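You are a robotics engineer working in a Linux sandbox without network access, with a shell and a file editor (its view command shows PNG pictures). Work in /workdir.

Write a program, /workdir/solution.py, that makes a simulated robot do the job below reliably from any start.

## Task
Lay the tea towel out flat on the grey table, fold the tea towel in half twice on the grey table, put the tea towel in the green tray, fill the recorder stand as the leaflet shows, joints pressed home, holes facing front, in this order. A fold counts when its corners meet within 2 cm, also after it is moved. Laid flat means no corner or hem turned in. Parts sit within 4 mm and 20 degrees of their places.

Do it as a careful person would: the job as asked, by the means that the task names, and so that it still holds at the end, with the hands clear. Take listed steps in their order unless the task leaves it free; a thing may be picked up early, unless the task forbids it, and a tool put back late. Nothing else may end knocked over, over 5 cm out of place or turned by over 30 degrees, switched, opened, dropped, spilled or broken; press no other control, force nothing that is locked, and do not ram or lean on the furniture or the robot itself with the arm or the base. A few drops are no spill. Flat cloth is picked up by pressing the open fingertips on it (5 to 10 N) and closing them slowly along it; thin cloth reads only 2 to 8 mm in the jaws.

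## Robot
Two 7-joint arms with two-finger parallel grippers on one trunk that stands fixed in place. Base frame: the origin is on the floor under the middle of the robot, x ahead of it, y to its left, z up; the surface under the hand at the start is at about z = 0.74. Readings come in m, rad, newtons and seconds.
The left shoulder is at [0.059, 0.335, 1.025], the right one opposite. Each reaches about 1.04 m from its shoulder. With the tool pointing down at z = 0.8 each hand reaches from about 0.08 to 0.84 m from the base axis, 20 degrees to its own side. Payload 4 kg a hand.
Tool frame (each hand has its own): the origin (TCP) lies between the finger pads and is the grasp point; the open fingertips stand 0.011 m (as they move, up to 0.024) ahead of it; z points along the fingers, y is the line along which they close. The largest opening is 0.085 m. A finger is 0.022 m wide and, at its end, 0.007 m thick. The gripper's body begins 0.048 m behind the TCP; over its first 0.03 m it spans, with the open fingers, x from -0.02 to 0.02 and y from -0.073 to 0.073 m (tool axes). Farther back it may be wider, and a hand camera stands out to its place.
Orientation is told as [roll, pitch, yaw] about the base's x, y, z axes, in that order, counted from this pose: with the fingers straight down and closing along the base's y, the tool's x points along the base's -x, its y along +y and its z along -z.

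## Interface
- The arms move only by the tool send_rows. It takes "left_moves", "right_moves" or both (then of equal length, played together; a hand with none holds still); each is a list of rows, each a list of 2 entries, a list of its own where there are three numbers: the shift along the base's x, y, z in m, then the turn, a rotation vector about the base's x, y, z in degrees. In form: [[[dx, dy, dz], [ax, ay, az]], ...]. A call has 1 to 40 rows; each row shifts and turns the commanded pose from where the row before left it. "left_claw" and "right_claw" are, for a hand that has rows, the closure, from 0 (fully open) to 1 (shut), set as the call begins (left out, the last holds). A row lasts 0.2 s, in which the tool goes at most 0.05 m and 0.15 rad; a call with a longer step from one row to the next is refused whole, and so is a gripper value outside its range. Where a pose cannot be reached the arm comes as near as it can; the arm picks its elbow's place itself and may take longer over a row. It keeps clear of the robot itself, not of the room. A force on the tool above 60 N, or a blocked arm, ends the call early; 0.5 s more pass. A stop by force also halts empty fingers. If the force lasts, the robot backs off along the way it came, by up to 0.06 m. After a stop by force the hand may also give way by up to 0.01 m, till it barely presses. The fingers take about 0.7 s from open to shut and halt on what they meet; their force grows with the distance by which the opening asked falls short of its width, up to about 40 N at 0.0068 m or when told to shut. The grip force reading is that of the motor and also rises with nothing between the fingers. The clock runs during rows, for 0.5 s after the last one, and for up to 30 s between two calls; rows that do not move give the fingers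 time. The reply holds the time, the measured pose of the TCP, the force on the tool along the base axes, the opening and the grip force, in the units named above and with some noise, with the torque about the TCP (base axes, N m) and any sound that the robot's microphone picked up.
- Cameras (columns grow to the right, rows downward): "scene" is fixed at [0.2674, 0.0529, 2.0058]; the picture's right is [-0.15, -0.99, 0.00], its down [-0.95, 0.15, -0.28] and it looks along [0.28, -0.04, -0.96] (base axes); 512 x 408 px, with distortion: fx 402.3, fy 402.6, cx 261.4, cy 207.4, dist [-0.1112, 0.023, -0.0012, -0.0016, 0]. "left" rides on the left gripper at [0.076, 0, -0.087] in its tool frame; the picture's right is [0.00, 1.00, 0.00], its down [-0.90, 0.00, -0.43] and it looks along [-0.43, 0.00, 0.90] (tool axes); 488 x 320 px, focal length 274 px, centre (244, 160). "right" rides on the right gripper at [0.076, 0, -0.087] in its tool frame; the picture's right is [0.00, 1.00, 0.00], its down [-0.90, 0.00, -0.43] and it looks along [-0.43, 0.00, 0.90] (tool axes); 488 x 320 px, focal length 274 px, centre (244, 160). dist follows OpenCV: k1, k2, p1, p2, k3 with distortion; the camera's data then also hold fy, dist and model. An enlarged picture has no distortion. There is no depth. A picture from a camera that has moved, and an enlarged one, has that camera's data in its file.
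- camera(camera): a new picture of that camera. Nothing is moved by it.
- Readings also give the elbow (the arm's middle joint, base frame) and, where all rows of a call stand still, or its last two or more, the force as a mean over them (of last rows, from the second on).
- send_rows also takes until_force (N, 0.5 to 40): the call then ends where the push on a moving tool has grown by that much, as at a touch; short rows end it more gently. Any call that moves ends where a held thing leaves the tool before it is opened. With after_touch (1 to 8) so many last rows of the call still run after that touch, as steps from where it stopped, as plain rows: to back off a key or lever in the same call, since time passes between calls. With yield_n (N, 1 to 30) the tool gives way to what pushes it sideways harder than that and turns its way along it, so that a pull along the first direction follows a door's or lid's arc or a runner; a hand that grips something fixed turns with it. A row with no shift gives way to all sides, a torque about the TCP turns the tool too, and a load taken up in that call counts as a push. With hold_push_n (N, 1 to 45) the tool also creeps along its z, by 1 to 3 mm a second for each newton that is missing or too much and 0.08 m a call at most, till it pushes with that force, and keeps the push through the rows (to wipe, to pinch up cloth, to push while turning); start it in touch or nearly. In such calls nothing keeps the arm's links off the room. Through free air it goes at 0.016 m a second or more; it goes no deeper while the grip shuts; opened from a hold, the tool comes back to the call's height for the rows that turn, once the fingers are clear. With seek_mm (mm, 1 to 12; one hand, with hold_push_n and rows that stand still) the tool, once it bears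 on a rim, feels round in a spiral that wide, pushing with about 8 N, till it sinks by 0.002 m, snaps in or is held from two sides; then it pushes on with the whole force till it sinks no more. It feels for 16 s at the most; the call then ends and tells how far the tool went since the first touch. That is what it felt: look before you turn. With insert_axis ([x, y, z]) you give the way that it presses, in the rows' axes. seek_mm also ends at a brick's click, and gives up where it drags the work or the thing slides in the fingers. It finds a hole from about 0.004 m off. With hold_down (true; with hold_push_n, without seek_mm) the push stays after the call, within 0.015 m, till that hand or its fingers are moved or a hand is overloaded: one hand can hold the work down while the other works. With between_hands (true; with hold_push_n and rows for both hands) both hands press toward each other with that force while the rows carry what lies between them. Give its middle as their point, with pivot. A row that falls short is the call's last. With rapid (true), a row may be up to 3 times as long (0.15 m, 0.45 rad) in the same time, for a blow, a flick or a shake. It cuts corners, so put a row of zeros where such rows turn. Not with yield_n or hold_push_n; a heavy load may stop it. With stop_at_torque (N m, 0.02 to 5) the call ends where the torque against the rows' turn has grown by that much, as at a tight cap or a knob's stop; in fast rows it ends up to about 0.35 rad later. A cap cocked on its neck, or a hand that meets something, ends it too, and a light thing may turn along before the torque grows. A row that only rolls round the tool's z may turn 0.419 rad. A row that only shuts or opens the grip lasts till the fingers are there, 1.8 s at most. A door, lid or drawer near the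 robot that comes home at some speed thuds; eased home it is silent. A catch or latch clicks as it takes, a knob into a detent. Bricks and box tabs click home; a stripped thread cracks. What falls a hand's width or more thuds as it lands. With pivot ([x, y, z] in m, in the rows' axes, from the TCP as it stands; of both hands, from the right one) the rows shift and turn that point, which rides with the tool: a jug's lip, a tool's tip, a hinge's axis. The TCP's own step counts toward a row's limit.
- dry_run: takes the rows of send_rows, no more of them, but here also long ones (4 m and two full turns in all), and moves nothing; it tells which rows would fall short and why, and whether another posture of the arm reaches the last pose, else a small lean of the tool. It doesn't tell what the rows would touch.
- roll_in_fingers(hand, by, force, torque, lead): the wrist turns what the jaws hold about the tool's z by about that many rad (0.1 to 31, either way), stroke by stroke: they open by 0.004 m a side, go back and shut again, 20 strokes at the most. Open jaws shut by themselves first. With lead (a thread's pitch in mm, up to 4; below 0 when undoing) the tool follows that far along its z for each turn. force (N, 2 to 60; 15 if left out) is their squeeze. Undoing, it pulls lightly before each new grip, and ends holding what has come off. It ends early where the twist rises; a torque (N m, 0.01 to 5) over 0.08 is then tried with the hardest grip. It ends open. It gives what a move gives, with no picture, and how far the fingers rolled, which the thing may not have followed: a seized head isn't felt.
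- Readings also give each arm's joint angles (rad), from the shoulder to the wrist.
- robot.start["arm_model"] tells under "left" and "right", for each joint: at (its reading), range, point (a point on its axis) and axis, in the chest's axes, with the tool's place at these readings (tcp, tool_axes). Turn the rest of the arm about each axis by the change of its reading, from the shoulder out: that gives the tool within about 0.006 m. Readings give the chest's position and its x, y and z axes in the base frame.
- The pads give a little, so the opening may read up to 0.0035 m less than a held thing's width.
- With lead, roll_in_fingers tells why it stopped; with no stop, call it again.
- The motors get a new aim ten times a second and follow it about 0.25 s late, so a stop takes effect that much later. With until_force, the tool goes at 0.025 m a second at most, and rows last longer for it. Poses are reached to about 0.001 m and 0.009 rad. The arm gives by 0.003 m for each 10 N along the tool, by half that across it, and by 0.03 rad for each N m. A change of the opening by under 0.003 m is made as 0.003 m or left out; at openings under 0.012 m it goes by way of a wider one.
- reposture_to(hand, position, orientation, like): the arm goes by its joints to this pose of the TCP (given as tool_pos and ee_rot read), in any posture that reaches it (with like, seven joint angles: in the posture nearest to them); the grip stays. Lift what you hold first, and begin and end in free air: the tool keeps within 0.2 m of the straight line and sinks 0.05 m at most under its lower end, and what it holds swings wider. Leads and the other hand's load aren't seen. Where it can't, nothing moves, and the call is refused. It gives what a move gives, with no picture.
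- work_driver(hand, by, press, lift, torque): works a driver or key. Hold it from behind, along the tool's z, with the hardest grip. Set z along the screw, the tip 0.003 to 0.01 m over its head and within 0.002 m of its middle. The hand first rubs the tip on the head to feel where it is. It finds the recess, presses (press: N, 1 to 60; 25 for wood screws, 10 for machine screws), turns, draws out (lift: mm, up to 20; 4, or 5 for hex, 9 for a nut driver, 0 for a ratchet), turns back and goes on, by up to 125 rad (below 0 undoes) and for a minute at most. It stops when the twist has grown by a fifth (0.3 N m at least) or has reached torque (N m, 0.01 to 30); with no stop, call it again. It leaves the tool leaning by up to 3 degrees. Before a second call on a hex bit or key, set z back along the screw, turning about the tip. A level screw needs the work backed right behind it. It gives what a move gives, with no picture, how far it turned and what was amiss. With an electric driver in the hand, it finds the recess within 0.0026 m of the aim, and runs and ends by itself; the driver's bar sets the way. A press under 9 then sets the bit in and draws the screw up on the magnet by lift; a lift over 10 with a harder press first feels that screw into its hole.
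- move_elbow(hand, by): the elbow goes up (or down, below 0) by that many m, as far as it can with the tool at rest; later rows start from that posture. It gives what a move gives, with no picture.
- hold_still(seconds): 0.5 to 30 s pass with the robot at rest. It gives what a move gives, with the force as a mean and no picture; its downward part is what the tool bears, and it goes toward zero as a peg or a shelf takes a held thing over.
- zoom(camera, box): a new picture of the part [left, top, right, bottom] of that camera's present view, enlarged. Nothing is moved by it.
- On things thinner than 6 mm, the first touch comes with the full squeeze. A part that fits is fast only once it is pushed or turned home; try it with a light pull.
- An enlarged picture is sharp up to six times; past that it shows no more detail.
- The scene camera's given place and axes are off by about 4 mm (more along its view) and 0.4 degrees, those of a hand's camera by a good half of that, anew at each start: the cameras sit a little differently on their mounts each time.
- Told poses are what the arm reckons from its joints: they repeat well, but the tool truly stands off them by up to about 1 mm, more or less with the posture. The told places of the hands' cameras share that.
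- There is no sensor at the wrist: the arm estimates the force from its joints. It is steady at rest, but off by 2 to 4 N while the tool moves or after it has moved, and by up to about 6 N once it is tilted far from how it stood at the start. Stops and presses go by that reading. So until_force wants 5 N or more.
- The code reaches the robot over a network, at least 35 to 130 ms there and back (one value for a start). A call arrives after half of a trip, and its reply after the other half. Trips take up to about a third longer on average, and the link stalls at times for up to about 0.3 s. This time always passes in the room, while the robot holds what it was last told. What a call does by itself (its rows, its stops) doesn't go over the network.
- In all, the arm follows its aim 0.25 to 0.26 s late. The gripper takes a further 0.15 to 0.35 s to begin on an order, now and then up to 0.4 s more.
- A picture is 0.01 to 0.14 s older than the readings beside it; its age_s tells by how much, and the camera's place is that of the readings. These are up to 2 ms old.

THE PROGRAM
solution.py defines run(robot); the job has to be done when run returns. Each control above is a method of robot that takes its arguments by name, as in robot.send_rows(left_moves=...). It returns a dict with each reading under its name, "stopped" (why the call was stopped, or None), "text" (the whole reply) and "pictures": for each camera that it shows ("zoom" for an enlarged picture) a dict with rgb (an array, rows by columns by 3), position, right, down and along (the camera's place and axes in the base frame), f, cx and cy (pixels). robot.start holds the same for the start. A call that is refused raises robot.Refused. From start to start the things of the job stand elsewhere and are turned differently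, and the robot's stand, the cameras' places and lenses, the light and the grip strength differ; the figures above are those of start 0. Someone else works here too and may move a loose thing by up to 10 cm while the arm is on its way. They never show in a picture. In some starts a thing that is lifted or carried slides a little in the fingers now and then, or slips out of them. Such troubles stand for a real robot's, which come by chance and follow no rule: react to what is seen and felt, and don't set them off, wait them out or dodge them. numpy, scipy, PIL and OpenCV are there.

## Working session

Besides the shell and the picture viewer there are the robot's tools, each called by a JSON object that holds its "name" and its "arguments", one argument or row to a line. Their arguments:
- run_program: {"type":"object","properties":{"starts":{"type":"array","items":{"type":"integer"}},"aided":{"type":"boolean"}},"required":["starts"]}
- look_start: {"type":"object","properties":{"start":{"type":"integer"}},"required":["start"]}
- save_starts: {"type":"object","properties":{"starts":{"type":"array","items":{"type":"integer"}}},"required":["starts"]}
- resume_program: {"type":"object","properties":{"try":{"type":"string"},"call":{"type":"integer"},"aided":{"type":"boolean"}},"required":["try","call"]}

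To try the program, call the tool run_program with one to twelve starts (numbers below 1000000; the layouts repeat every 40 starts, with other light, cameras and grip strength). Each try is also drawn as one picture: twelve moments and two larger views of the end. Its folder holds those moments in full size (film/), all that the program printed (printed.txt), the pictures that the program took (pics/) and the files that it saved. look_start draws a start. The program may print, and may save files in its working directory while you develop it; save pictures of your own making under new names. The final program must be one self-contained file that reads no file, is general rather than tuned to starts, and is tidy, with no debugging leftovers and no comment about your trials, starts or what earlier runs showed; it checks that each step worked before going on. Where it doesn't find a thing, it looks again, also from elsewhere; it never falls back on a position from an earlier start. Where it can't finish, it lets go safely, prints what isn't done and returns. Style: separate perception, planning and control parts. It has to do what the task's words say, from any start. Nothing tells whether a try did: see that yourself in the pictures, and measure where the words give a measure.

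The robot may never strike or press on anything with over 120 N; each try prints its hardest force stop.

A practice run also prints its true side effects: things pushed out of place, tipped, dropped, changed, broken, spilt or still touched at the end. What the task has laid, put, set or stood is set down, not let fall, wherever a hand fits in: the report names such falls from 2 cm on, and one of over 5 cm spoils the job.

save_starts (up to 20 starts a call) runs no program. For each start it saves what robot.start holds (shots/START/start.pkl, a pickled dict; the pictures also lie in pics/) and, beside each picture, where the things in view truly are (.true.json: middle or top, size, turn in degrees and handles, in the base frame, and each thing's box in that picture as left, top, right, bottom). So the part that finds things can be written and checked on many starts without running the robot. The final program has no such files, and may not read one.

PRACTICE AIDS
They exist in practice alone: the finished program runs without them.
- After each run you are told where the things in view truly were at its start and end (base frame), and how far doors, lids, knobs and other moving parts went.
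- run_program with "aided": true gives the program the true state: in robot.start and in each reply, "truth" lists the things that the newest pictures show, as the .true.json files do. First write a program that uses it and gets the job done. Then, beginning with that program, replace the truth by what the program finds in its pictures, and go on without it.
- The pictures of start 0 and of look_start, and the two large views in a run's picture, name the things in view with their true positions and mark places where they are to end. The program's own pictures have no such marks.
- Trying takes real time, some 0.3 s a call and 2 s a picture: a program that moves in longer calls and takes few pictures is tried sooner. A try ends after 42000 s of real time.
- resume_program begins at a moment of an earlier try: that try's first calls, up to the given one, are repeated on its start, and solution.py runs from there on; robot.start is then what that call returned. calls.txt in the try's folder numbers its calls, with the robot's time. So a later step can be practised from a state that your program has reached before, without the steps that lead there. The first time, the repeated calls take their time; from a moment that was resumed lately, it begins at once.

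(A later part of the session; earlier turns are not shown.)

```bash
cd /workdir && cat src/80_towel.py
```

```text
STANDBY = Pose([0.42, -0.37, 1.1], 180)
STROKE, LIGHT_PRESS, PRESS, FIRM_PRESS, HARD_PRESS = 4, 6, 8, 11, 16
LEAST_GAP = {1: 0.0007, 2: 0.002, 4: 0.0037}
EVENLY = dict.fromkeys(HANDS, np.zeros(2))


class TowelJob(Worker):
    """Lays the towel out, folds it twice and puts it in the tray."""

    def __init__(self, arms, scene):
        super().__init__(arms, scene)
        self.lane = towel_lane(scene)
        self.lane_y = scene.table.local(self.lane.origin)[1]
        self.ledge, self.pinch_press = None, PRESS
        self.place = self.lane.world([0.27, -0.08])

    def run(self):
        """Returns what is left undone."""
        home, undone = self.scene.tray, []
        try:
            self.fold_into_tray()
        except Trouble as trouble:
            undone.append(f'the towel does not lie folded in the tray ({trouble})')
        try:
            self.let_go()
            self.slide_tray(home)
        except Trouble as trouble:
            undone.append(f'the tray is not back in its place ({trouble})')
        return undone

    def fold_into_tray(self, tries=4):
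        """Goes through all steps, and begins anew where one of them fails."""
        for attempt in range(1, tries + 1):
            try:
                self.let_go()
                self.slide_tray(tray_berth(self.scene.table))
                if attempt > 1 and self.see().openness < 0.4:
                    self.shake_out()
                self.fold_once(self.square_up(self.spread()))
                self.stow(self.fold_again())
                if attempt == 1 and getattr(self, 'again', 0): log('TROUBLE again'); continue  # DBG
                return
            except Trouble as trouble:
                log('TROUBLE', trouble)  # DBG
                if self.arms.calls > getattr(self, 'cap', 450): raise  # DBG
                if attempt == tries:
                    raise

    def withdraw_right(self):
        left, right = (self.arms.pose(hand) for hand in HANDS)
        if left.p[1] - right.p[1] < ELBOW_ROOM:
            self.travel('left', beside(left, right))
        if not self.arms.arrived({'right': STANDBY}):
            self.travel('right', STANDBY)

    def see(self, size=0.6, distance=0.52):
        """Looks at the towel from above, and again where it is if the picture does not show all of it."""
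        self.withdraw_right()
        elsewhere, in_part = [self.scene.table.world([-0.05, y]) for y in (0.05, 0.3, -0.15)], False
        for _ in range(6):
            target = at_height(self.place - 0.1 * size * self.lane.axes[0], CLOTH_Z)
            above = self.look('left', target, 180, 0, distance, size)
            towel = above and Towel([above], Frame(self.place, self.lane.angle))
            if towel and towel.area > 0.01:
                self.place = towel.centre
                if in_part or above.shows(above.pixels(at_height(self.place + 1.04 * (towel.outline - self.place), CLOTH_Z))).all():
                    self.tell(towel)  # DBG
                    return towel
                in_part = True
            elif elsewhere:
                self.place = elsewhere.pop(0)
            size, distance = 0.6, 0.54
        raise Trouble('the towel was not found')

    def tell(self, towel):  # DBG
        s, T = towel.sheet(), self.arms.truth.get('tea towel'); log('SEE area', towel.area, 'sides', s.sides, 'fault', s.fault, 'skew', abs(s.skew))  # DBG
        if T: C = np.array(T['own_corners']); log('TRUE open', T['lies_open'], 'top', T['top_z'], '03 12 01 23 02 13', [int(1000 * length(C[i] - C[j])) for i, j in ((0, 3), (1, 2), (0, 1), (2, 3), (0, 2), (1, 3))])  # DBG
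  # DBG
    def see_hems(self, towel):
        """The short hems of the towel just seen; a second look from aside gives the heights of its tips."""
        pose, target, turn = self.arms.pose('left'), at_height(towel.centre, CLOTH_Z), turned([1, 0, 0], -16)
        aside = Pose.of(target + turn @ (pose.p - target), turn @ pose.axes)
        if towel.aside is None and in_reach('left', aside):
            self.arms.go({'left': aside})
            towel.aside = self.arms.close_up('left', target, 0.5)
        for h in short_hems(towel, self.lane).values() if not hasattr(towel, 'told') else (): towel.told = 1; log('HEM', h.facing, h.whole or h.surer, round(h.merit, 1), 'x', round(self.lane.local(h.frame.origin)[0], 2), round(wrap(h.frame.angle - self.lane.angle)), [(round(c.inward), round(c.sharp, 1)) for c in map(h.corners.get, HANDS)], 'off', [int(1000 * np.linalg.norm(np.array(self.arms.truth['tea towel']['own_corners'])[:, :2] - c.tip, axis=1).min()) for c in map(h.corners.get, HANDS) if self.arms.truth])  # DBG
        return short_hems(towel, self.lane)

    def slide_tray(self, goal):
        """Slides the tray by its rim, first across the table and then along it, or back the same way."""
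        self.withdraw_right()
        table = self.scene.table
        for _ in range(4):
            tray = self.see_tray()
            if length(tray.origin - goal.origin) < 0.015 and abs(tray.angle - goal.angle) < 6:
                return
            inner, outer = sorted((table.local(frame.origin) for frame in (tray, goal)), key=lambda place: place[1])
            poses = tray_slide([tray, Frame(table.world([inner[0], outer[1]]), table.angle), goal])
            self.travel('left', poses[0].backed(0.05), but='tray', opening=0.03)
            if not self.arms.move({'left': poses[0]}, until_force=10):
                self.arms.stay(['left'], opening=0)
                if self.arms.gap('left') > 0.0008:
                    self.arms.move(*({'left': pose} for pose in poses[1:]), step=0.02)
                    self.scene.tray = goal
                self.arms.stay(['left'], opening=0.02)
            self.lift_off(['left'])
        raise Trouble('the tray did not slide')

    def see_tray(self):
        for place, distance in ((self.scene.tray.origin, 0.48), (self.scene.table.world([-0.08, 0.38]), 0.58)):
            picture = self.look('left', at_height(place, TABLE_Z), 180, 0, distance)
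            tray = picture and find_tray([picture], self.scene.table)
            log('tray', tray, self.arms.truth.get('green tray', {}).get('centre'))  # DBG
            if tray:
                self.scene.tray = tray
                return tray
        raise Trouble('the tray was not found')

    def lift_off(self, hands, by=0.06):
        self.arms.move({hand: self.arms.pose(hand).backed(by) for hand in hands}, step=0.02)

    def press(self, poses, opening, force):
        """Presses the fingertips on the cloth; returns that force as the arms read it, for their readings are off."""
        self.descend(poses, opening)
        readings = {hand: force + float(np.clip(self.arms.force(hand)[2], 0, 4)) for hand in poses}
        self.arms.stay(poses, 3, hold_push_n=min(readings.values()))
        return readings

    def descend(self, poses, opening):
        """Brings the fingertips down to the cloth."""
        poses = {hand: pose.backed(finger_reach(opening) - finger_reach(0)) for hand, pose in poses.items()}
        above = {hand: pose.backed(0.08) for hand, pose in poses.items()}
        left, right = above.get('left', REST['left']), above.get('right', STANDBY)
        self.travel('left', beside(left, right), opening=opening)
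        if 'right' in poses:
            self.travel('right', right, hand_balls(opening), opening=opening)
        self.arms.move(above, poses, step=0.025)
        if not self.arms.arrived(poses, 0.03):
            raise Trouble('a hand did not get down to the towel')

    def work_jaws(self, toward, start, end, force):
        """Closes or opens pressing jaws slowly. The finger on the side that `toward` points to, if any, stays in its place."""
        openings = np.linspace(start, end, int(abs(end - start) / 0.012) + 2)
        for before, opening in zip(openings, openings[1:]):
            rows = {hand: [[[*(way * (before - opening) / 4), 0], [0, 0, 0]]] * 2 for hand, way in toward.items()}
            self.arms.send(rows, opening=opening, hold_push_n=force)

    def drag(self, legs, opening=DRAG_OPENING, force=LIGHT_PRESS):
        """Presses the fingertips on the cloth, slides them through the legs and lifts them off; a hand that stays presses harder."""
        if legs is None:
            raise Trouble('the towel cannot be slid from where it lies')
        readings = self.press(legs[0], opening, force)
        for hand in legs[0].keys() - legs[1].keys():
            self.arms.stay([hand], 3, hold_push_n=FIRM_PRESS)
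        sunk = {hand: self.arms.pose(hand).p - pose.p for hand, pose in legs[0].items()}
        self.arms.move(*({hand: leg[hand].shifted(sunk[hand]) for hand in leg} for leg in legs[1:]), step=0.01, rest=1,
                       hold_push_n=float(np.mean([readings[hand] for hand in legs[1]])))
        self.lift_off(legs[0])
        self.place = np.mean([pose.p[:2] for pose in legs[-1].values()], 0)

    def carry(self, legs, step):
        """Takes hanging cloth through the legs; if it slips from one hand, the other still lays it down."""
        try:
            self.arms.go(*legs, step=step)
        except Trouble as trouble:
            log('TROUBLE carrying', trouble)  # DBG
            apart = [sum(length(self.arms.pose(hand).p - pose.p) for hand, pose in leg.items()) for leg in legs]
            self.arms.go(*legs[int(np.argmin(apart)):], step=step)

    def let_go(self):
        """Lowers whatever hangs from the hands onto the lane, opens them and lifts them off."""
        poses = {hand: self.arms.pose(hand) for hand in HANDS if self.arms.gap(hand) < 0.015}
        if any(self.arms.gap(hand) > 0.0008 and pose.p[2] > TOUCH_Z + 0.06 for hand, pose in poses.items()):
            shift = at_height(self.lane.world([0.25, 0]), TOUCH_Z + 0.03) - np.mean([pose.p for pose in poses.values()], 0)
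            self.arms.move({hand: pose.shifted(shift) for hand, pose in poses.items()}, step=0.025)
        self.arms.stay(HANDS, opening=0.04)
        low = [hand for hand in HANDS if self.arms.pose(hand).p[2] < TOUCH_Z + 0.05]
        if low:
            self.lift_off(low)

    def shake_out(self):
        """Lets the towel hang from a single corner, so that its folds fall open, and lays it down."""
        self.lay_out(any_corner(self.see(), self.lane, self.scene.obstacles('tray')), 1)

    def spread(self):
        """Lays the towel out by its short hems in turn, and tidies it, until it lies flat; returns it as seen then."""
        towel, far_favour = self.see(), 1.2
        for _ in range(12):
            if self.arms.calls > getattr(self, 'cap', 450) + 100: break  # DBG
            try:
                facing = self.take_up(towel, far_favour)
                towel, far_favour = self.iron(self.smooth(facing)), np.clip(far_favour - 1.7 * facing, -2.2, 2.9)
            except Trouble as trouble:
                log('TROUBLE spreading', trouble)  # DBG
                self.let_go()
                towel, far_favour = self.see(), -far_favour
            if towel.is_flat():
                log('FLAT')  # DBG
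                return towel.sheet()
        raise Trouble('the towel does not lie flat')

    def take_up(self, towel, far_favour):
        """Brings the better short hem into place and lays the towel out by it; returns the way that it faces."""
        straightened = shifted = False
        stuck = set()
        for keep in (2, 2, 2, -3, 3, 3, 3):
            hems = [hem for hem in self.see_hems(towel).values() if hem.facing not in stuck]
            hem = max(hems, key=lambda hem: hem.merit + far_favour * (hem.facing > 0), default=None)
            if hem is None:
                break
            ready = hem.lies_ready(towel, self.lane) or (straightened and (was_whole or not hem.whole))
            grips = ready and hem.grips(towel, self.scene.obstacles())
            if not (grips and laying(grips, hem.facing, self.lane)):
                straightened = self.bring(towel, hem, shifted)
            elif self.lay_out(grips, hem.facing):
                log('HEM ->', hem.facing, 'laid')  # DBG
                return hem.facing
            else:
                log('HEM ->', hem.facing, 'miss')  # DBG
                straightened = False
            before, towel = towel, self.see()
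            far_favour, shifted, was_whole = keep * hem.facing, not straightened, hem.whole
            if towel.lies_like(before) and (ready or shifted):
                stuck.add(hem.facing)
                straightened = False
        self.shake_out()
        log('HEM ->', 1, 'shaken')  # DBG
        return 1

    def bring(self, towel, hem, shifted):
        """Draws the hem straight within reach, or first shifts all the towel; returns whether it did the former."""
        lane, facing, obstacles = self.lane, hem.facing, self.scene.obstacles()
        x, askew = hem.place_on(lane)
        opened, farthest = hem.ends_open(towel, lane), hem_line(lane)
        if opened and facing > 0 and not hem.lies_ready(towel, lane):
            start = towel.centre - 0.07 * lane.axes[0]
            self.drag(dragging(start, start + (farthest + 0.04 - x) * lane.axes[0], 0, obstacles))
            self.place = lane.world([0.18, 0])
            log('HEM ->', facing, 'towed')  # DBG
            return False
        limits = (0.28, farthest + 0.06 * opened) if facing > 0 else (HEM_MARGIN, 0.1)
        goal = Frame(lane.world([np.clip(x + 0.03 * facing, *limits), 0]), lane.angle)
        legs, turn = hem.straightening(goal, obstacles), np.clip(askew, -20, 35) - askew
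        if legs and -50 < askew < 100 and (opened or shifted or hem.has_room(goal)):
            self.drag(legs, 0)
            self.place = goal.world([-0.17 * facing, 0])
            log('HEM ->', facing, 'straightened' if hem.whole else 'pulled')  # DBG
            return True
        self.drag(dragging(towel.centre, hem.making_room(goal, towel.centre, turn), turn, obstacles))
        log('HEM ->', facing, 'shifted')  # DBG
        return False

    def smooth(self, facing):
        """Draws the hem that was held to its place, then strokes out the near hem and draws the other; returns the towel as seen then."""
        towel = self.see()
        for way, hand in ((facing, None), (-1, 'left'), (-1, 'right'), (-facing, None)):
            hem = not towel.is_flat() and self.see_hems(towel).get(way)
            if hem and (self.stroke(hem, hand) if hand else self.draw_home(towel, hem)):
                log('HEM ->', way, hand or 'drawn')  # DBG
                self.place = self.lane.world([HEM_MARGIN + HALF_SIZE[0], 0])
                towel = self.see()
        return towel

    def stroke(self, hem, hand):
        legs = hem.is_pleated() and hem.stroking(hand, self.scene.obstacles())
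        if legs:
            self.drag(legs, 0, STROKE)
        return bool(legs)

    def draw_home(self, towel, hem):
        goal, obstacles = hem.home(self.lane), self.scene.obstacles()
        legs, opening = hem.whole and hem.straightening(goal, obstacles), 0
        if not legs and hem.facing > 0 and self.lane.local(towel.outline)[:, 0].min() < 0.01:
            legs, opening = dragging(*(frame.world([-0.05, 0]) for frame in (hem.frame, goal)), 0, obstacles), DRAG_OPENING
        if legs:
            self.drag(legs, opening)
        return bool(legs)

    def iron(self, towel):
        """Pushes over the tips that stand up from the open towel and presses them flat; returns it as seen then."""
        for least, corner in itertools.product((0.0055, 0.0075), range(4)):
            legs = towel.is_open() and towel.bluntness()[corner] > least and ironing(towel.sheet(), corner, self.scene.obstacles())
            if legs:
                self.iron_tip(legs)
                log('HEM ->', 1 if corner in (0, 3) else -1, 'iro' + 'LLRR'[corner])  # DBG
                towel = self.see()
        return towel

    def iron_tip(self, legs):
        self.descend(legs[0], 0)
        self.arms.move(legs[1], step=0.008)
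        self.arms.stay(legs[1], 7, hold_push_n=FIRM_PRESS)
        self.lift_off(legs[1])

    def lay_out(self, grips, facing):
        """Pinches the towel's edge, lifts it, lays it along the lane and lets the edge out; returns whether the pinches held."""
        hands, legs = list(grips), laying(grips, facing, self.lane)
        inward = {hand: heading(grip.inward) for hand, grip in grips.items()}
        self.press({hand: grip.pose for hand, grip in grips.items()}, PINCH_OPENING, self.pinch_press)
        self.work_jaws(inward, PINCH_OPENING, 0, self.pinch_press)
        self.lift_off(hands, 0.05)
        held = all(map(self.holds, hands))
        if held:
            self.carry(legs[:3], 0.025)
            self.arms.stay(hands, 3)
            self.spy()  # DBG
            self.carry(legs[3:], 0.025)
            inward = {hand: heading(self.lane.angle + grip.laid_inward) for hand, grip in grips.items()}
        else:
            self.arms.move({hand: self.arms.pose(hand).at_z(TOUCH_Z + 0.004) for hand in hands}, step=0.02)
        self.arms.stay(hands, 3, hold_push_n=LIGHT_PRESS)
        self.work_jaws(inward, 0, PINCH_OPENING, LIGHT_PRESS)
        self.lift_off(hands)
        self.place, self.pinch_press = self.lane.world([0.2, 0]), PRESS if held else FIRM_PRESS
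        return held

    def square_up(self, sheet):
        """Pulls the weave square, for the corners of a skewed towel cannot meet."""
        for _ in range(3):
            legs = squaring(sheet, self.scene.obstacles())
            if abs(sheet.skew) > 0.006 and legs:
                self.drag(legs, 0, FIRM_PRESS)
                sheet = self.see().sheet()
        return sheet

    def fold_once(self, sheet):
        """Lifts the towel's middle line so that the halves hang together, and lays it down; the right hand keeps its grip."""
        legs = self.take_crease(sheet)
        self.lift_off(HANDS, 0.02)
        self.carry(legs[1:7], 0.02)
        self.arms.stay(HANDS, 3)
        self.carry(legs[7:], 0.015)
        self.arms.stay(['left'], opening=0.04)
        self.lift_off(['left'])

    def take_crease(self, sheet):
        """Pinches a ridge at both ends of the middle line, again if one is amiss; returns the legs of the fold."""
        for _ in range(3):
            legs = folding(sheet, self.lane, self.scene.obstacles())
            self.press(legs[0], CREASE_OPENING, HARD_PRESS)
            self.work_jaws(EVENLY, CREASE_OPENING, 0.012, HARD_PRESS)
            self.lift_off(HANDS, 0.008)
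            self.arms.stay(HANDS, 2, opening=0)
            for hand in HANDS: self.peek(hand)  # DBG
            if all(0.001 < self.arms.gap(hand) < 0.0045 for hand in HANDS):
                return legs
            self.arms.stay(HANDS, 5, opening=0.01, hold_push_n=FIRM_PRESS)
            self.work_jaws(EVENLY, 0.01, CREASE_OPENING + 0.006, FIRM_PRESS)
            self.lift_off(HANDS)
            sheet = self.see().sheet()
        raise Trouble('the middle of the towel could not be pinched')

    def peek(self, hand, size=.12): self.arms.close_up(hand, self.arms.pose(hand).backed(-.015).p, size)  # DBG
  # DBG
    def lower_crease(self):
        """Brings the right hand down to the table with the crease; returns where the halved towel lies, reckoned from it."""
        right = self.arms.pose('right')
        tip = right.backed(-FINGERTIP).p
        self.arms.move({'right': right.shifted(at_height(0.006 * self.lane.axes[0], TABLE_Z + TOUCHING + 0.003 - tip[2]))}, step=0.01)
        return Frame(Frame(tip[:2], self.lane.angle).world([0.024, -CREASE_INSET['right']] + HALF_SIZE * [-0.5, 0.5]), self.lane.angle)

    def slide_half(self, start, goal):
        """Slides the halved towel with the left hand pressing on it and the right one gripping its crease."""
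        legs = turning(start, goal, self.arms.pose('right'), self.scene.obstacles())
        self.arms.move({'left': legs[0]['left'].backed(0.06)}, opening=DRAG_OPENING)
        self.arms.move({'left': legs[0]['left'].backed(finger_reach(DRAG_OPENING) - finger_reach(0))}, step=0.025)
        self.arms.stay(['left'], 3, hold_push_n=PRESS)
        sunk = self.arms.pose('left').p - legs[0]['left'].p
        self.arms.move(*({**leg, 'left': leg['left'].shifted(sunk)} for leg in legs[1:]), step=0.01, rest=1)
        self.lift_off(['left'])
        if not self.holds('right'):
            raise Trouble('the crease has slipped out of the fingers')

    def slide_quarter(self, start, goal):
        self.drag(dragging(start.origin, goal.origin, goal.angle - start.angle, self.scene.obstacles()))

    def holds(self, hand, layers=1):
        return self.arms.gap(hand) > LEAST_GAP[layers]

    def tips(self, frame):
        return {hand: frame.local(self.arms.pose(hand).backed(-finger_reach(0)).p) for hand in HANDS}

    def take_corners(self, slide, place, stack):
        """Takes the corners at the ledge with the left hand, and slides the towel first if need be; returns it as seen then."""
        deeper = 0
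        for _ in range(8):
            picture = self.look('left', at_height(place.origin, CLOTH_Z), 270, 15, 0.42, stack.size.max() + 0.07)
            towel = picture and Towel([picture], Frame(place.origin, self.lane.angle))
            if not (towel and towel.area > 0.01 and towel.sheet().measures(stack.size, 0.045, 0.022)):
                break
            sheet = towel.sheet().unbent(1.015 * stack.size[1])
            miss = [-stack.overhang - deeper, 0] - self.ledge.local(sheet.corners[1])
            log('NOTE ledge', (1000 * self.ledge.local(sheet.corners)).round().astype(int).tolist(), 'CALLS', self.arms.calls); self.tell(towel)  # DBG
            if (np.abs(miss) > [0.004, 0.025]).any():
                place = Frame(sheet.frame.origin + miss @ self.ledge.axes, place.angle)
                slide(Frame(sheet.frame.origin, place.angle), place)
                continue
            self.scoop(sheet, stack.depth + deeper)
            if self.holds('left', stack.layers if deeper < 0.007 else 1):
                return sheet
            self.slip_out({'left': self.arms.pose('left')})
            deeper += 0.004
        raise Trouble('the corners of the towel could not be taken')

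    def left_side(self, sheet):
        """The frame along the towel's left side where that crosses the table's edge."""
        far, near = self.ledge.local(sheet.corners[:2])
        return Frame(self.ledge.world([0, np.interp(0, *zip(near, far))]), self.ledge.angle + bearing(far - near))

    def scoop(self, sheet, depth):
        edge = Frame(self.left_side(sheet).origin, self.ledge.angle)
        lifting, shutting = scooping(edge, depth)
        self.arms.go({'left': side_pose('left', edge, (0.1, 0.04, 0.2))}, {'left': lifting[0]}, opening=SCOOP_OPENING)
        self.arms.move(*({'left': pose} for pose in lifting[1:3]), step=0.008); self.peek('left'); lifting = lifting[2:]  # DBG
        self.arms.move(*({'left': pose} for pose in lifting[1:]), step=0.008)
        self.peek('left')  # DBG
        for opening, pose in shutting.items():
            self.arms.move({'left': pose}, step=0.003, opening=opening)
        self.peek('left')  # DBG

    def slip_out(self, poses):
        """Opens hands that lean in from their sides and draws their lower fingers out from under the cloth."""
        parted = {hand: pose.shifted(0.006 * np.sign(pose.axes[2, 1]) * pose.axes[:, 1]) for hand, pose in poses.items()}
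        self.arms.move(parted, opening=0.016, rest=2)
        self.arms.move({hand: pose.shifted(at_height(0.025 * SIDE[hand] * self.ledge.axes[1], 0.008))
                        for hand, pose in parted.items()}, step=0.006)
        self.lift_off(poses, 0.08)
        self.arms.move({hand: Pose(self.arms.pose(hand).p, 180 + 90 * SIDE[hand]) for hand in poses})

    def fold_again(self):
        """Turns one end of the halved towel over onto the other, holding it at both sides; returns the towel as seen then."""
        self.ledge = ledge(self.scene.table, max(self.lane_y + 0.08, 0.22))
        place = Frame(at_ledge(self.ledge, HALF), self.ledge.angle - 90)
        self.slide_half(self.lower_crease(), place)
        sheet = self.take_corners(self.slide_half, place, HALF)
        edge = self.left_side(sheet)
        tips, (far_left, _, _, far_right) = self.tips(edge), edge.local(sheet.corners)
        ends = {'left': far_left[0] - 0.014, 'right': far_right[0] - 0.002 - CREASE_INSET['right']}
        self.arms.move(*flipping(edge, tips, ends)[:-1], step=0.015, rest=1)
        legs = flipping(edge, tips, {**ends, 'left': far_left[0] + self.aim(Frame(edge.world(far_left), edge.angle))})
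        self.arms.move(*legs[-2:], step=0.012)
        for hand in HANDS: self.peek(hand, .2)  # DBG
        self.slip_out(legs[-1])
        self.place = edge.world([0.2, -0.1])
        return self.see_folded()

    def aim(self, corner):
        """Where the left fingertips have to end, along the frame of the lying corner, for the held one to meet it."""
        left = self.arms.pose('left')
        lying = far_left_corner(self.arms.close_up('left', at_height(corner.origin, CLOTH_Z), 0.12), corner)
        held = held_corner(self.arms.close_up('right', left.backed(-FINGERTIP).p, 0.14), left)
        log('NOTE aim', lying, held, 'true', (1000 * corner.local(np.array(self.arms.truth['tea towel']['own_corners']))).round().tolist() if self.arms.truth else '')  # DBG
        return float(np.clip(lying, -0.014, 0.008)) - held - 0.001

    def see_folded(self):
        """The twice folded towel's outline, which is too large if the corners do not meet."""
        sheet = self.see(0.34, 0.48).sheet()
        if not sheet.measures(QUARTER_SIZE, 0.032, 0.018):
            raise Trouble('the corners do not meet')
        return sheet

    def stow(self, sheet):
        """Slides the hems out over the table's edge and the tray in behind, lifts the towel by its hems and lays it in."""
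        edge = self.ledge = ledge(self.scene.table, self.lane_y + 0.035)
        place = Frame(at_ledge(edge, QUARTER), edge.angle + 90)
        self.slide_quarter(sheet.frame, place)
        self.slide_tray(Frame(place.origin + 0.26 * edge.axes[0], edge.angle))
        sheet = self.take_corners(self.slide_quarter, place, QUARTER)
        self.nip(nipping(edge, sheet.corners[2]))
        legs = stowing(edge, self.tips(edge), edge.local(self.scene.tray.origin) - edge.local(sheet.frame.origin))
        self.carry(legs[:5], 0.015)
        self.arms.stay(HANDS, 2)
        self.spy()  # DBG
        self.carry(legs[5:], 0.015)
        together = self.holds('left', QUARTER.layers)
        self.arms.move({hand: pose.shifted(-0.008 * SIDE[hand] * pose.axes[:, 1]) for hand, pose in legs[-1].items()},
                       opening=0.025, rest=2)
        self.lift_off(HANDS, 0.08)
        self.place = self.scene.tray.origin
        if not together:
            raise Trouble('the corners have come apart')
        self.settle()

    def settle(self):
        """Slides the folded towel to the middle of the tray unless it lies within the rim, and presses its corners together."""
        for _ in range(3):
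            tray, sheet = self.see_tray(), self.see_folded()
            if box_distance(*tray.local(sheet.corners).T, TRAY_SIZE).max() < 0:
                legs = ironing(sheet, 1, self.scene.obstacles(), 0.011, 0.035)
                if legs:
                    self.iron_tip(legs)
                    self.see_folded()
                return
            turn = wrap(tray.angle - sheet.frame.angle, 45)
            self.drag(dragging(sheet.frame.origin, tray.origin, turn, self.scene.obstacles('tray')))
        raise Trouble('the towel hangs over the rim')

    def nip(self, pose):
        """Takes the overhanging end of the second crease with the right hand."""
        self.travel('right', pose.shifted([0, -0.08, 0.06]), hand_balls(NIP_OPENING), opening=NIP_OPENING)
        for deeper in (0, 0.005, 0.01):
            start, opening = pose.shifted(deeper / 2 * self.ledge.axes[0]), NIP_OPENING + deeper
            self.arms.move({'right': start.backed(0.035)}, {'right': start}, step=0.015, opening=opening)
            self.arms.stay(['right'], 3, hold_push_n=PRESS)
            self.work_jaws({'right': self.ledge.axes[0]}, opening, 0, PRESS)
            self.lift_off(['right'], 0.012)
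            self.peek('right')  # DBG
            if self.holds('right'):
                return
        raise Trouble('the crease could not be taken')

    def spy(self):  # DBG
        arms = self.arms; r = arms.robot; c = r.camera(camera='scene')['pictures']['scene']; arms.calls += 1  # DBG
        d = np.mean([arms.pose(h).p for h in HANDS if arms.gap(h) < .014 or h == 'left'], 0); d[2] = (d[2] + .74) / 2; h = d[2] - .62; d = d - c['position']  # DBG
        u, v = np.array([c['cx'], c['cy']]) + c['f'] * np.array([d @ c['right'], d @ c['down']]) / (d @ c['along']); h *= c['f'] / (d @ c['along']); H, W = c['rgb'].shape[:2]  # DBG
        with contextlib.suppress(Exception): arms.keep('scene', r.zoom(camera='scene', box=[int(np.clip(a, 0, m)) for a, m in zip((u - 1.3 * h, v - h, u + 1.3 * h, v + h), (W, H, W, H))]))  # DBG
```

```bash
cd /workdir && cat src/00_head.py src/30_towel.py src/99_run.py dev/xr.py
```

```text
"""Folds the tea towel into the tray, then fills the recorder stand.

The file has three parts: perception (pictures to poses), planning (poses to
hand poses, no robot calls) and control (the moves, each with its check).
Lengths are in metres, angles in degrees, places in the base frame.
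"""
import contextlib
import functools
import itertools
from dataclasses import dataclass, field, replace

import cv2
import numpy as np
from scipy import ndimage, optimize
from scipy.spatial.transform import Rotation
import os, sys, pickle, time  # DBG
LOG = open('log.txt', 'a') if os.path.basename(os.path.dirname(os.getcwd())) == 'runs' else sys.stdout  # DBG
def log(*a): print(*[np.round(x, 4).tolist() if isinstance(x, (np.ndarray, float)) else x for x in a], file=LOG, flush=True)  # DBG
KEEP = []  # DBG

HANDS = ('left', 'right')
SIDE = {'left': 1, 'right': -1}
OTHER = {'left': 'right', 'right': 'left'}
UP = np.array([0.0, 0.0, 1.0])
TABLE_Z = 0.74
TABLE_SIZE = np.array([0.64, 1.2])
TRAY_SIZE = np.array([0.28, 0.225])
TRAY_RIM_Z = TABLE_Z + 0.03


class Trouble(Exception):
    """A step did not work."""


def heading(degrees):
    return np.array([np.cos(np.radians(degrees)), np.sin(np.radians(degrees))])


def bearing(vector):
    return float(np.degrees(np.arctan2(vector[1], vector[0])))


def wrap(degrees, half=180.0):
    return (degrees + half) % (2 * half) - half


def length(vector):
    return float(np.linalg.norm(vector))


def unit(vector):
    vector = np.asarray(vector, float)
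    return vector / (np.linalg.norm(vector, axis=-1, keepdims=True) + 1e-12)


def at_height(points, z):
    points = np.asarray(points, float)[..., :2]
    return np.concatenate([points, np.broadcast_to(z, points.shape[:-1])[..., None]], -1)


def turned(axis, degrees):
    return Rotation.from_rotvec(np.asarray(axis, float) * degrees, degrees=True).as_matrix()


def outside(*gaps):
    """Signed distance from a shape that is bounded in several directions at right angles."""
    gaps = np.array(gaps)
    return np.linalg.norm(np.maximum(gaps, 0), axis=0) + np.minimum(gaps.max(0), 0)


@dataclass(eq=False)
class Frame:
    """A place and a direction on the table."""
    origin: np.ndarray
    angle: float

    @property
    def axes(self):
        return np.array([heading(self.angle), heading(self.angle + 90)])

    def world(self, local):
        return self.origin + np.asarray(local, float) @ self.axes

    def local(self, points):
        return (np.asarray(points, float)[..., :2] - self.origin) @ self.axes.T

    def corners(self, size):
        return self.world(np.array([[1, 1], [-1, 1], [-1, -1], [1, -1]]) * np.asarray(size) / 2)



TOWEL_SIZE = np.array([0.39, 0.292])
HALF_SIZE = TOWEL_SIZE * [0.5, 1]
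QUARTER_SIZE = TOWEL_SIZE[::-1] / 2
STRIPES = 7
OUTER_STRIPES = (0.024, 0.033)
STRIPE_WIDTH = 0.011
CLOTH_Z = TABLE_Z + 0.002


@dataclass(eq=False)
class Corner:
    """A tip of the towel's outline; `sharp` tells how like a flat corner it is, and is None for a place on a straight hem."""
    tip: np.ndarray
    inward: float
    sharp: float = None
    height: float = 0.0


@dataclass(eq=False)
class Sheet:
    """Four straight sides fitted to the towel's outline; `fault` is how far the outline strays from them."""
    corners: np.ndarray
    fault: float

    @property
    def middles(self):
        """The middles of the far, left, near and right side."""
        return (self.corners + np.roll(self.corners, 1, 0)) / 2

    @property
    def frame(self):
        """The middle, with its y axis through the middles of the left and right side."""
        _, left, _, right = self.middles
        return Frame((left + right) / 2, bearing(left - right) - 90)

    @property
    def size(self):
        far, left, near, right = self.middles
        return np.array([length(far - near), length(left - right)])

    @property
    def sides(self):
        return np.linalg.norm(self.corners - np.roll(self.corners, 1, 0), axis=1)

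    @property
    def skew(self):
        """How much longer the diagonal from the far left corner is than the other one."""
        return length(self.corners[0] - self.corners[2]) - length(self.corners[1] - self.corners[3])

    def unbent(self, depth):
        """The sheet with its near side, which droops, where it would be if it were level."""
        far, near = self.corners[[0, 3]], self.corners[[1, 2]]
        return replace(self, corners=np.array([far[0], *(far + depth * unit(near - far)), far[1]]))

    def measures(self, size, less, more):
        """Whether it is a clean oblong whose sides fall short of a size, or exceed it, by no more than given."""
        over = np.sort(self.sides) - np.sort(np.tile(size, 2))
        return -less < over.min() and over.max() < more and self.fault < 0.8 * less


class Towel:
    """The towel as a picture from above shows it; a second picture gives the heights of its tips."""

    def __init__(self, pictures, frame, aside=None, z=CLOTH_Z, step=0.001):
        self.above, self.aside = pictures[0], aside
        self.grid = Grid(frame, (0.7, 0.7), step)
        self.yellow = mosaic(pictures, self.grid, 'yellow', z)
        cloth = cv2.morphologyEx((self.yellow > 0.5).astype(np.uint8), cv2.MORPH_OPEN, self.grid.disc(0.003))
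        joined = cv2.morphologyEx(cloth, cv2.MORPH_CLOSE, self.grid.disc(0.024))
        labels, count = ndimage.label(joined)
        sizes = ndimage.sum(joined, labels, range(count + 1))
        self.mask = ndimage.binary_fill_holes((labels == np.argmax(sizes)) & (joined > 0))
        self.area = self.mask.sum() * step ** 2
        self.openness = self.area / TOWEL_SIZE.prod()
        if self.area > 0.005:
            self.yellow *= cv2.dilate(self.mask.astype(np.uint8), self.grid.disc(0.007))
            line = max(cv2.findContours(self.mask.astype(np.uint8), cv2.RETR_EXTERNAL, cv2.CHAIN_APPROX_NONE)[0], key=len)
            self.outline = self.grid.world(line[:, 0, ::-1])
            self.centre = self.grid.world(ndimage.center_of_mass(self.mask))

    def sheet(self):
        frame = self.grid.frame
        frame = Frame(self.centre, frame.angle + wrap(cv2.minAreaRect(self.outline.astype(np.float32))[2] - frame.angle, 45))
        points, lines = frame.local(self.outline), []
        scaled = points / np.abs(points).max(0)
        for angle in range(0, 360, 90):
            out, along = heading(angle), heading(angle + 90)
            side = points[scaled @ out > 1.1 * np.abs(scaled @ along)]
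            slope, offset = np.polyfit(side @ along, side @ out, 1) if len(side) > 5 else (0, 0)
            lines.append([*(out - slope * along), -offset])
        crossings = np.cross(lines, np.roll(lines, -1, 0))
        corners = frame.world(crossings[:, :2] / crossings[:, 2:])
        rim = np.concatenate([np.linspace(a, b, 200) for a, b in zip(corners, np.roll(corners, 1, 0))])
        apart = np.linalg.norm(rim[:, None] - self.outline, axis=2)
        return Sheet(corners, float(max(apart.min(0).max(), apart.min(1).max())))

    def bluntness(self):
        """How far the cloth falls short of each corner of its sheet."""
        return np.linalg.norm(self.sheet().corners[:, None] - self.outline, axis=2).min(1)

    def is_open(self):
        return self.openness > 0.94 and self.sheet().measures(TOWEL_SIZE, 0.04, 0.02)

    def is_flat(self):
        return self.openness > 0.96 and self.sheet().measures(TOWEL_SIZE, 0.012, 0.012)

    def lies_like(self, other):
        """Whether its outline is much the same as that of an earlier view."""
        apart = np.linalg.norm(self.outline[::4, None] - other.outline[::4], axis=2)
        return max(apart.min(0).max(), apart.min(1).max()) < 0.022

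    def corner_match(self, frame, turn, stripe):
        """How like a flat corner the cloth looks, with its first stripe that far from the side; 1 at best.

        The frame points inward from the tip; `turn` is 1 where a short hem ends, going anticlockwise, and -1 where it begins.
        """
        steps = np.arange(-0.011, 0.044, 0.002)
        along, across = np.meshgrid(steps, steps, indexing='ij')
        inside = (along > 0) & (across > 0)
        off_stripe = np.abs(across - stripe) - STRIPE_WIDTH / 2
        yellow = self.grid.read(self.yellow, Frame(frame.origin, frame.angle - 45 * turn).world(np.stack([along, turn * across], -1)))
        near_tip = along + across < 0.024
        faults = [1 - yellow[inside & (off_stripe > 0.001)].mean(), 1 - yellow[inside & near_tip].mean(),
                  yellow[inside & (off_stripe < -0.001)].mean(), yellow[across < 0].mean(), yellow[along < 0].mean()]
        return 1 - float(np.dot(faults, [1, 0.5, 0.5, 1, 1]))

    def raised(self, place):
        """The point on the line of sight through a place at which both pictures show the same cloth."""
        if self.aside is None:
            return at_height(place, CLOTH_Z)
        patch = at_height(Grid(Frame(place, 0), (0.024, 0.024), 0.001).points, CLOTH_Z)
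        first, pixels = self.above.sample(self.above.like('yellow'), patch)[0], self.above.pixels(patch)

        def misfit(z):
            second, seen = self.aside.sample(self.aside.like('yellow'), self.above.on_plane(pixels, z))
            return np.abs(first - second).mean() if seen.all() else 1.0

        return self.above.on_plane(self.above.pixels(at_height(place, CLOTH_Z)), min(np.arange(0, 0.05, 0.002) + TABLE_Z, key=misfit))

    def corner(self, tip, inward, turn):
        fits = []
        for stripe, more in itertools.product(OUTER_STRIPES, (-12, 12)):
            frame = polished(Frame(tip, inward + more), lambda f: self.corner_match(f, turn, stripe), 0.003, 6)[0]
            fits.append((frame if length(frame.origin - tip) < 0.012 else Frame(tip, inward), turn, stripe))
        fit = max(fits, key=lambda fit: self.corner_match(*fit))
        point, inward = self.raised(fit[0].world([0.005, 0])), fit[0].angle
        return Corner(point[:2] - 0.005 * heading(inward), inward, self.corner_match(*fit), point[2] - TABLE_Z)

    def tips(self):
        """The outline's pointed places, as their number in it and their inward direction."""
        line, span = self.outline, int(0.014 / self.grid.step)
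        back, ahead = unit(np.roll(line, span, 0) - line), unit(np.roll(line, -span, 0) - line)
        bend = np.degrees(np.arctan2(ahead[:, 0] * back[:, 1] - ahead[:, 1] * back[:, 0], -(back * ahead).sum(1)))
        bend = ndimage.gaussian_filter1d(bend, 2, mode='wrap')
        peaks = np.flatnonzero((bend == ndimage.maximum_filter1d(bend, 2 * span, mode='wrap')) & (bend > 30))
        return [(i, bearing(ahead[i] - back[i]) + 90) for i in peaks]

    def stripe_ends(self):
        """1 at each place of the outline where a stripe runs out, and below 0 where one runs along it."""
        along = unit(np.roll(self.outline, -6, 0) - np.roll(self.outline, 6, 0))
        white = self.grid.read(self.yellow, self.outline + 0.004 * along[:, ::-1] * [-1, 1]) < 0.5
        marks = np.zeros(len(white))
        for run, in ndimage.find_objects(ndimage.label(white)[0]):
            size = (run.stop - run.start) * self.grid.step
            marks[(run.start + run.stop) // 2] = float(size > 0.003) if size < 0.022 else -size / 0.04
        return marks

    def corners(self):
        """Each tip taken as either end of a short hem, by its number in the outline and that end."""
        return {(i, turn): self.corner(self.outline[i], inward, turn) for i, inward in self.tips() for turn in (-1, 1)}

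    def hems(self):
        """Pairs of tips, anticlockwise, with how like the ends of a short hem they are and whether all of it shows."""
        corners, marks, pairs = self.corners(), self.stripe_ends(), []
        for i, j in itertools.permutations({i for i, _ in corners}, 2):
            first, last = corners[i, -1], corners[j, 1]
            between = np.arange(i, i + (j - i) % len(marks)) % len(marks)
            way, chord = cv2.arcLength(self.outline[between][::5].astype(np.float32), False), length(first.tip - last.tip)
            if 0.105 < chord < 0.32:
                stripes = marks[between].sum()
                merit = first.sharp + last.sharp - 0.2 * abs(stripes - STRIPES) - 10 * max(0, way - 0.31, 0.15 - chord)
                whole = way > 0.25 and merit > (0.65 if stripes > STRIPES - 0.5 and way < 0.307 else 1.28)
                pairs.append((first, last, merit, whole))
        return pairs

    def along_hem(self, corner, turn):
        """A place on the short hem that leads from a corner, well before the outline bends away from it."""
        start = np.argmin(np.linalg.norm(self.outline - corner.tip, axis=1))
        points = self.outline[(start - turn * np.arange(8, 300, 8)) % len(self.outline)]
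        chords = np.linalg.norm(points[1:] - points[0], axis=1)
        straight = np.cumsum(np.linalg.norm(np.diff(points, axis=0), axis=1)) < chords + 0.008
        i = min(np.argmax(chords > np.clip(chords[straight].max() - 0.05, 0.16, 0.22)) + 1, len(points) - 2)
        return Corner(points[i], bearing(points[i + 1] - points[i - 4]) - 90 * turn)



def yellow_places(picture, grid, z):
    yellow = (mosaic([picture], grid, 'yellow', z) > 0.5).astype(np.uint8)
    return grid.frame.local(grid.points[cv2.morphologyEx(yellow, cv2.MORPH_OPEN, grid.disc(0.003)) > 0])


def far_left_corner(picture, frame):
    """How far along the frame's x a lying corner is that was expected at its origin."""
    places = yellow_places(picture, Grid(frame, (0.04, 0.026), 0.001), CLOTH_Z)
    return places[np.argmax(places @ [1, 0.8]), 0] if len(places) else 0.0


def held_corner(picture, pose):
    """How far a held corner stands beyond the middle of the pads, judged by where its hem leaves the fingertips."""
    beyond = np.arange(-0.012, 0.034, 0.001)
    line = pose.world([[(-x, 0, finger_reach(0) + ahead) for x in beyond] for ahead in (0.002, 0.004, 0.006)])
    hem = beyond[picture.sample(picture.like('yellow'), line)[0].mean(0) > 0.5]
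    return 0.65 * (hem.max() if len(hem) else 0.016) - 0.001


def park(arms, scene):
    """Takes the empty hands up and away from the work."""
    worker = Worker(arms, scene)
    for hand in HANDS:
        with contextlib.suppress(Trouble):
            worker.travel(hand, REST[hand])


def run(robot):
    arms, undone = Arms(robot), []
    try:
        scene = survey(arms)
        pickle.dump((arms.mount, arms.grey, [(f.origin, f.angle) for f in (scene.table, scene.tray, scene.leaflet, scene.stand, scene.board)]), open('state.pkl', 'wb')); arms.watch = 1  # DBG
        for job in (TowelJob, RecorderJob):
            undone += job(arms, scene).run()
            park(arms, scene)
            log('NOTE', undone, 'CALLS', arms.calls); arms.watch = 0  # DBG
    except Trouble as trouble:
        undone.append(f'the job was not begun ({trouble})')
    except Exception: import traceback; log(traceback.format_exc())  # DBG
    finally: pickle.dump(KEEP, open('views.pkl', 'wb'))  # DBG
    for line in undone:
        print('Not done:', line)


def resumed(robot,run=None):
    import glob
    run=sorted(glob.glob('/workdir/runs/*_'+os.path.basename(os.getcwd()).split('_')[1]+'/state.pkl'))[-1]
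    arms=Arms(robot); arms.mount,arms.grey,fr=pickle.load(open(run,'rb'))
    scene=Scene(*[Frame(*f) for f in fr]); arms.walls=room_blocks(scene.table); job=TowelJob(arms,scene); job.home=scene.tray; scene.tray=Frame(scene.table.world([-.155,.4725]),scene.table.angle) if int(run.split("/")[3][:3])<77 else tray_berth(scene.table)
    return arms,job
def run(robot):
    try: test(robot)
    except Exception:
        import traceback; log(traceback.format_exc())
    finally: pickle.dump(KEEP,open('views.pkl','wb'))
```

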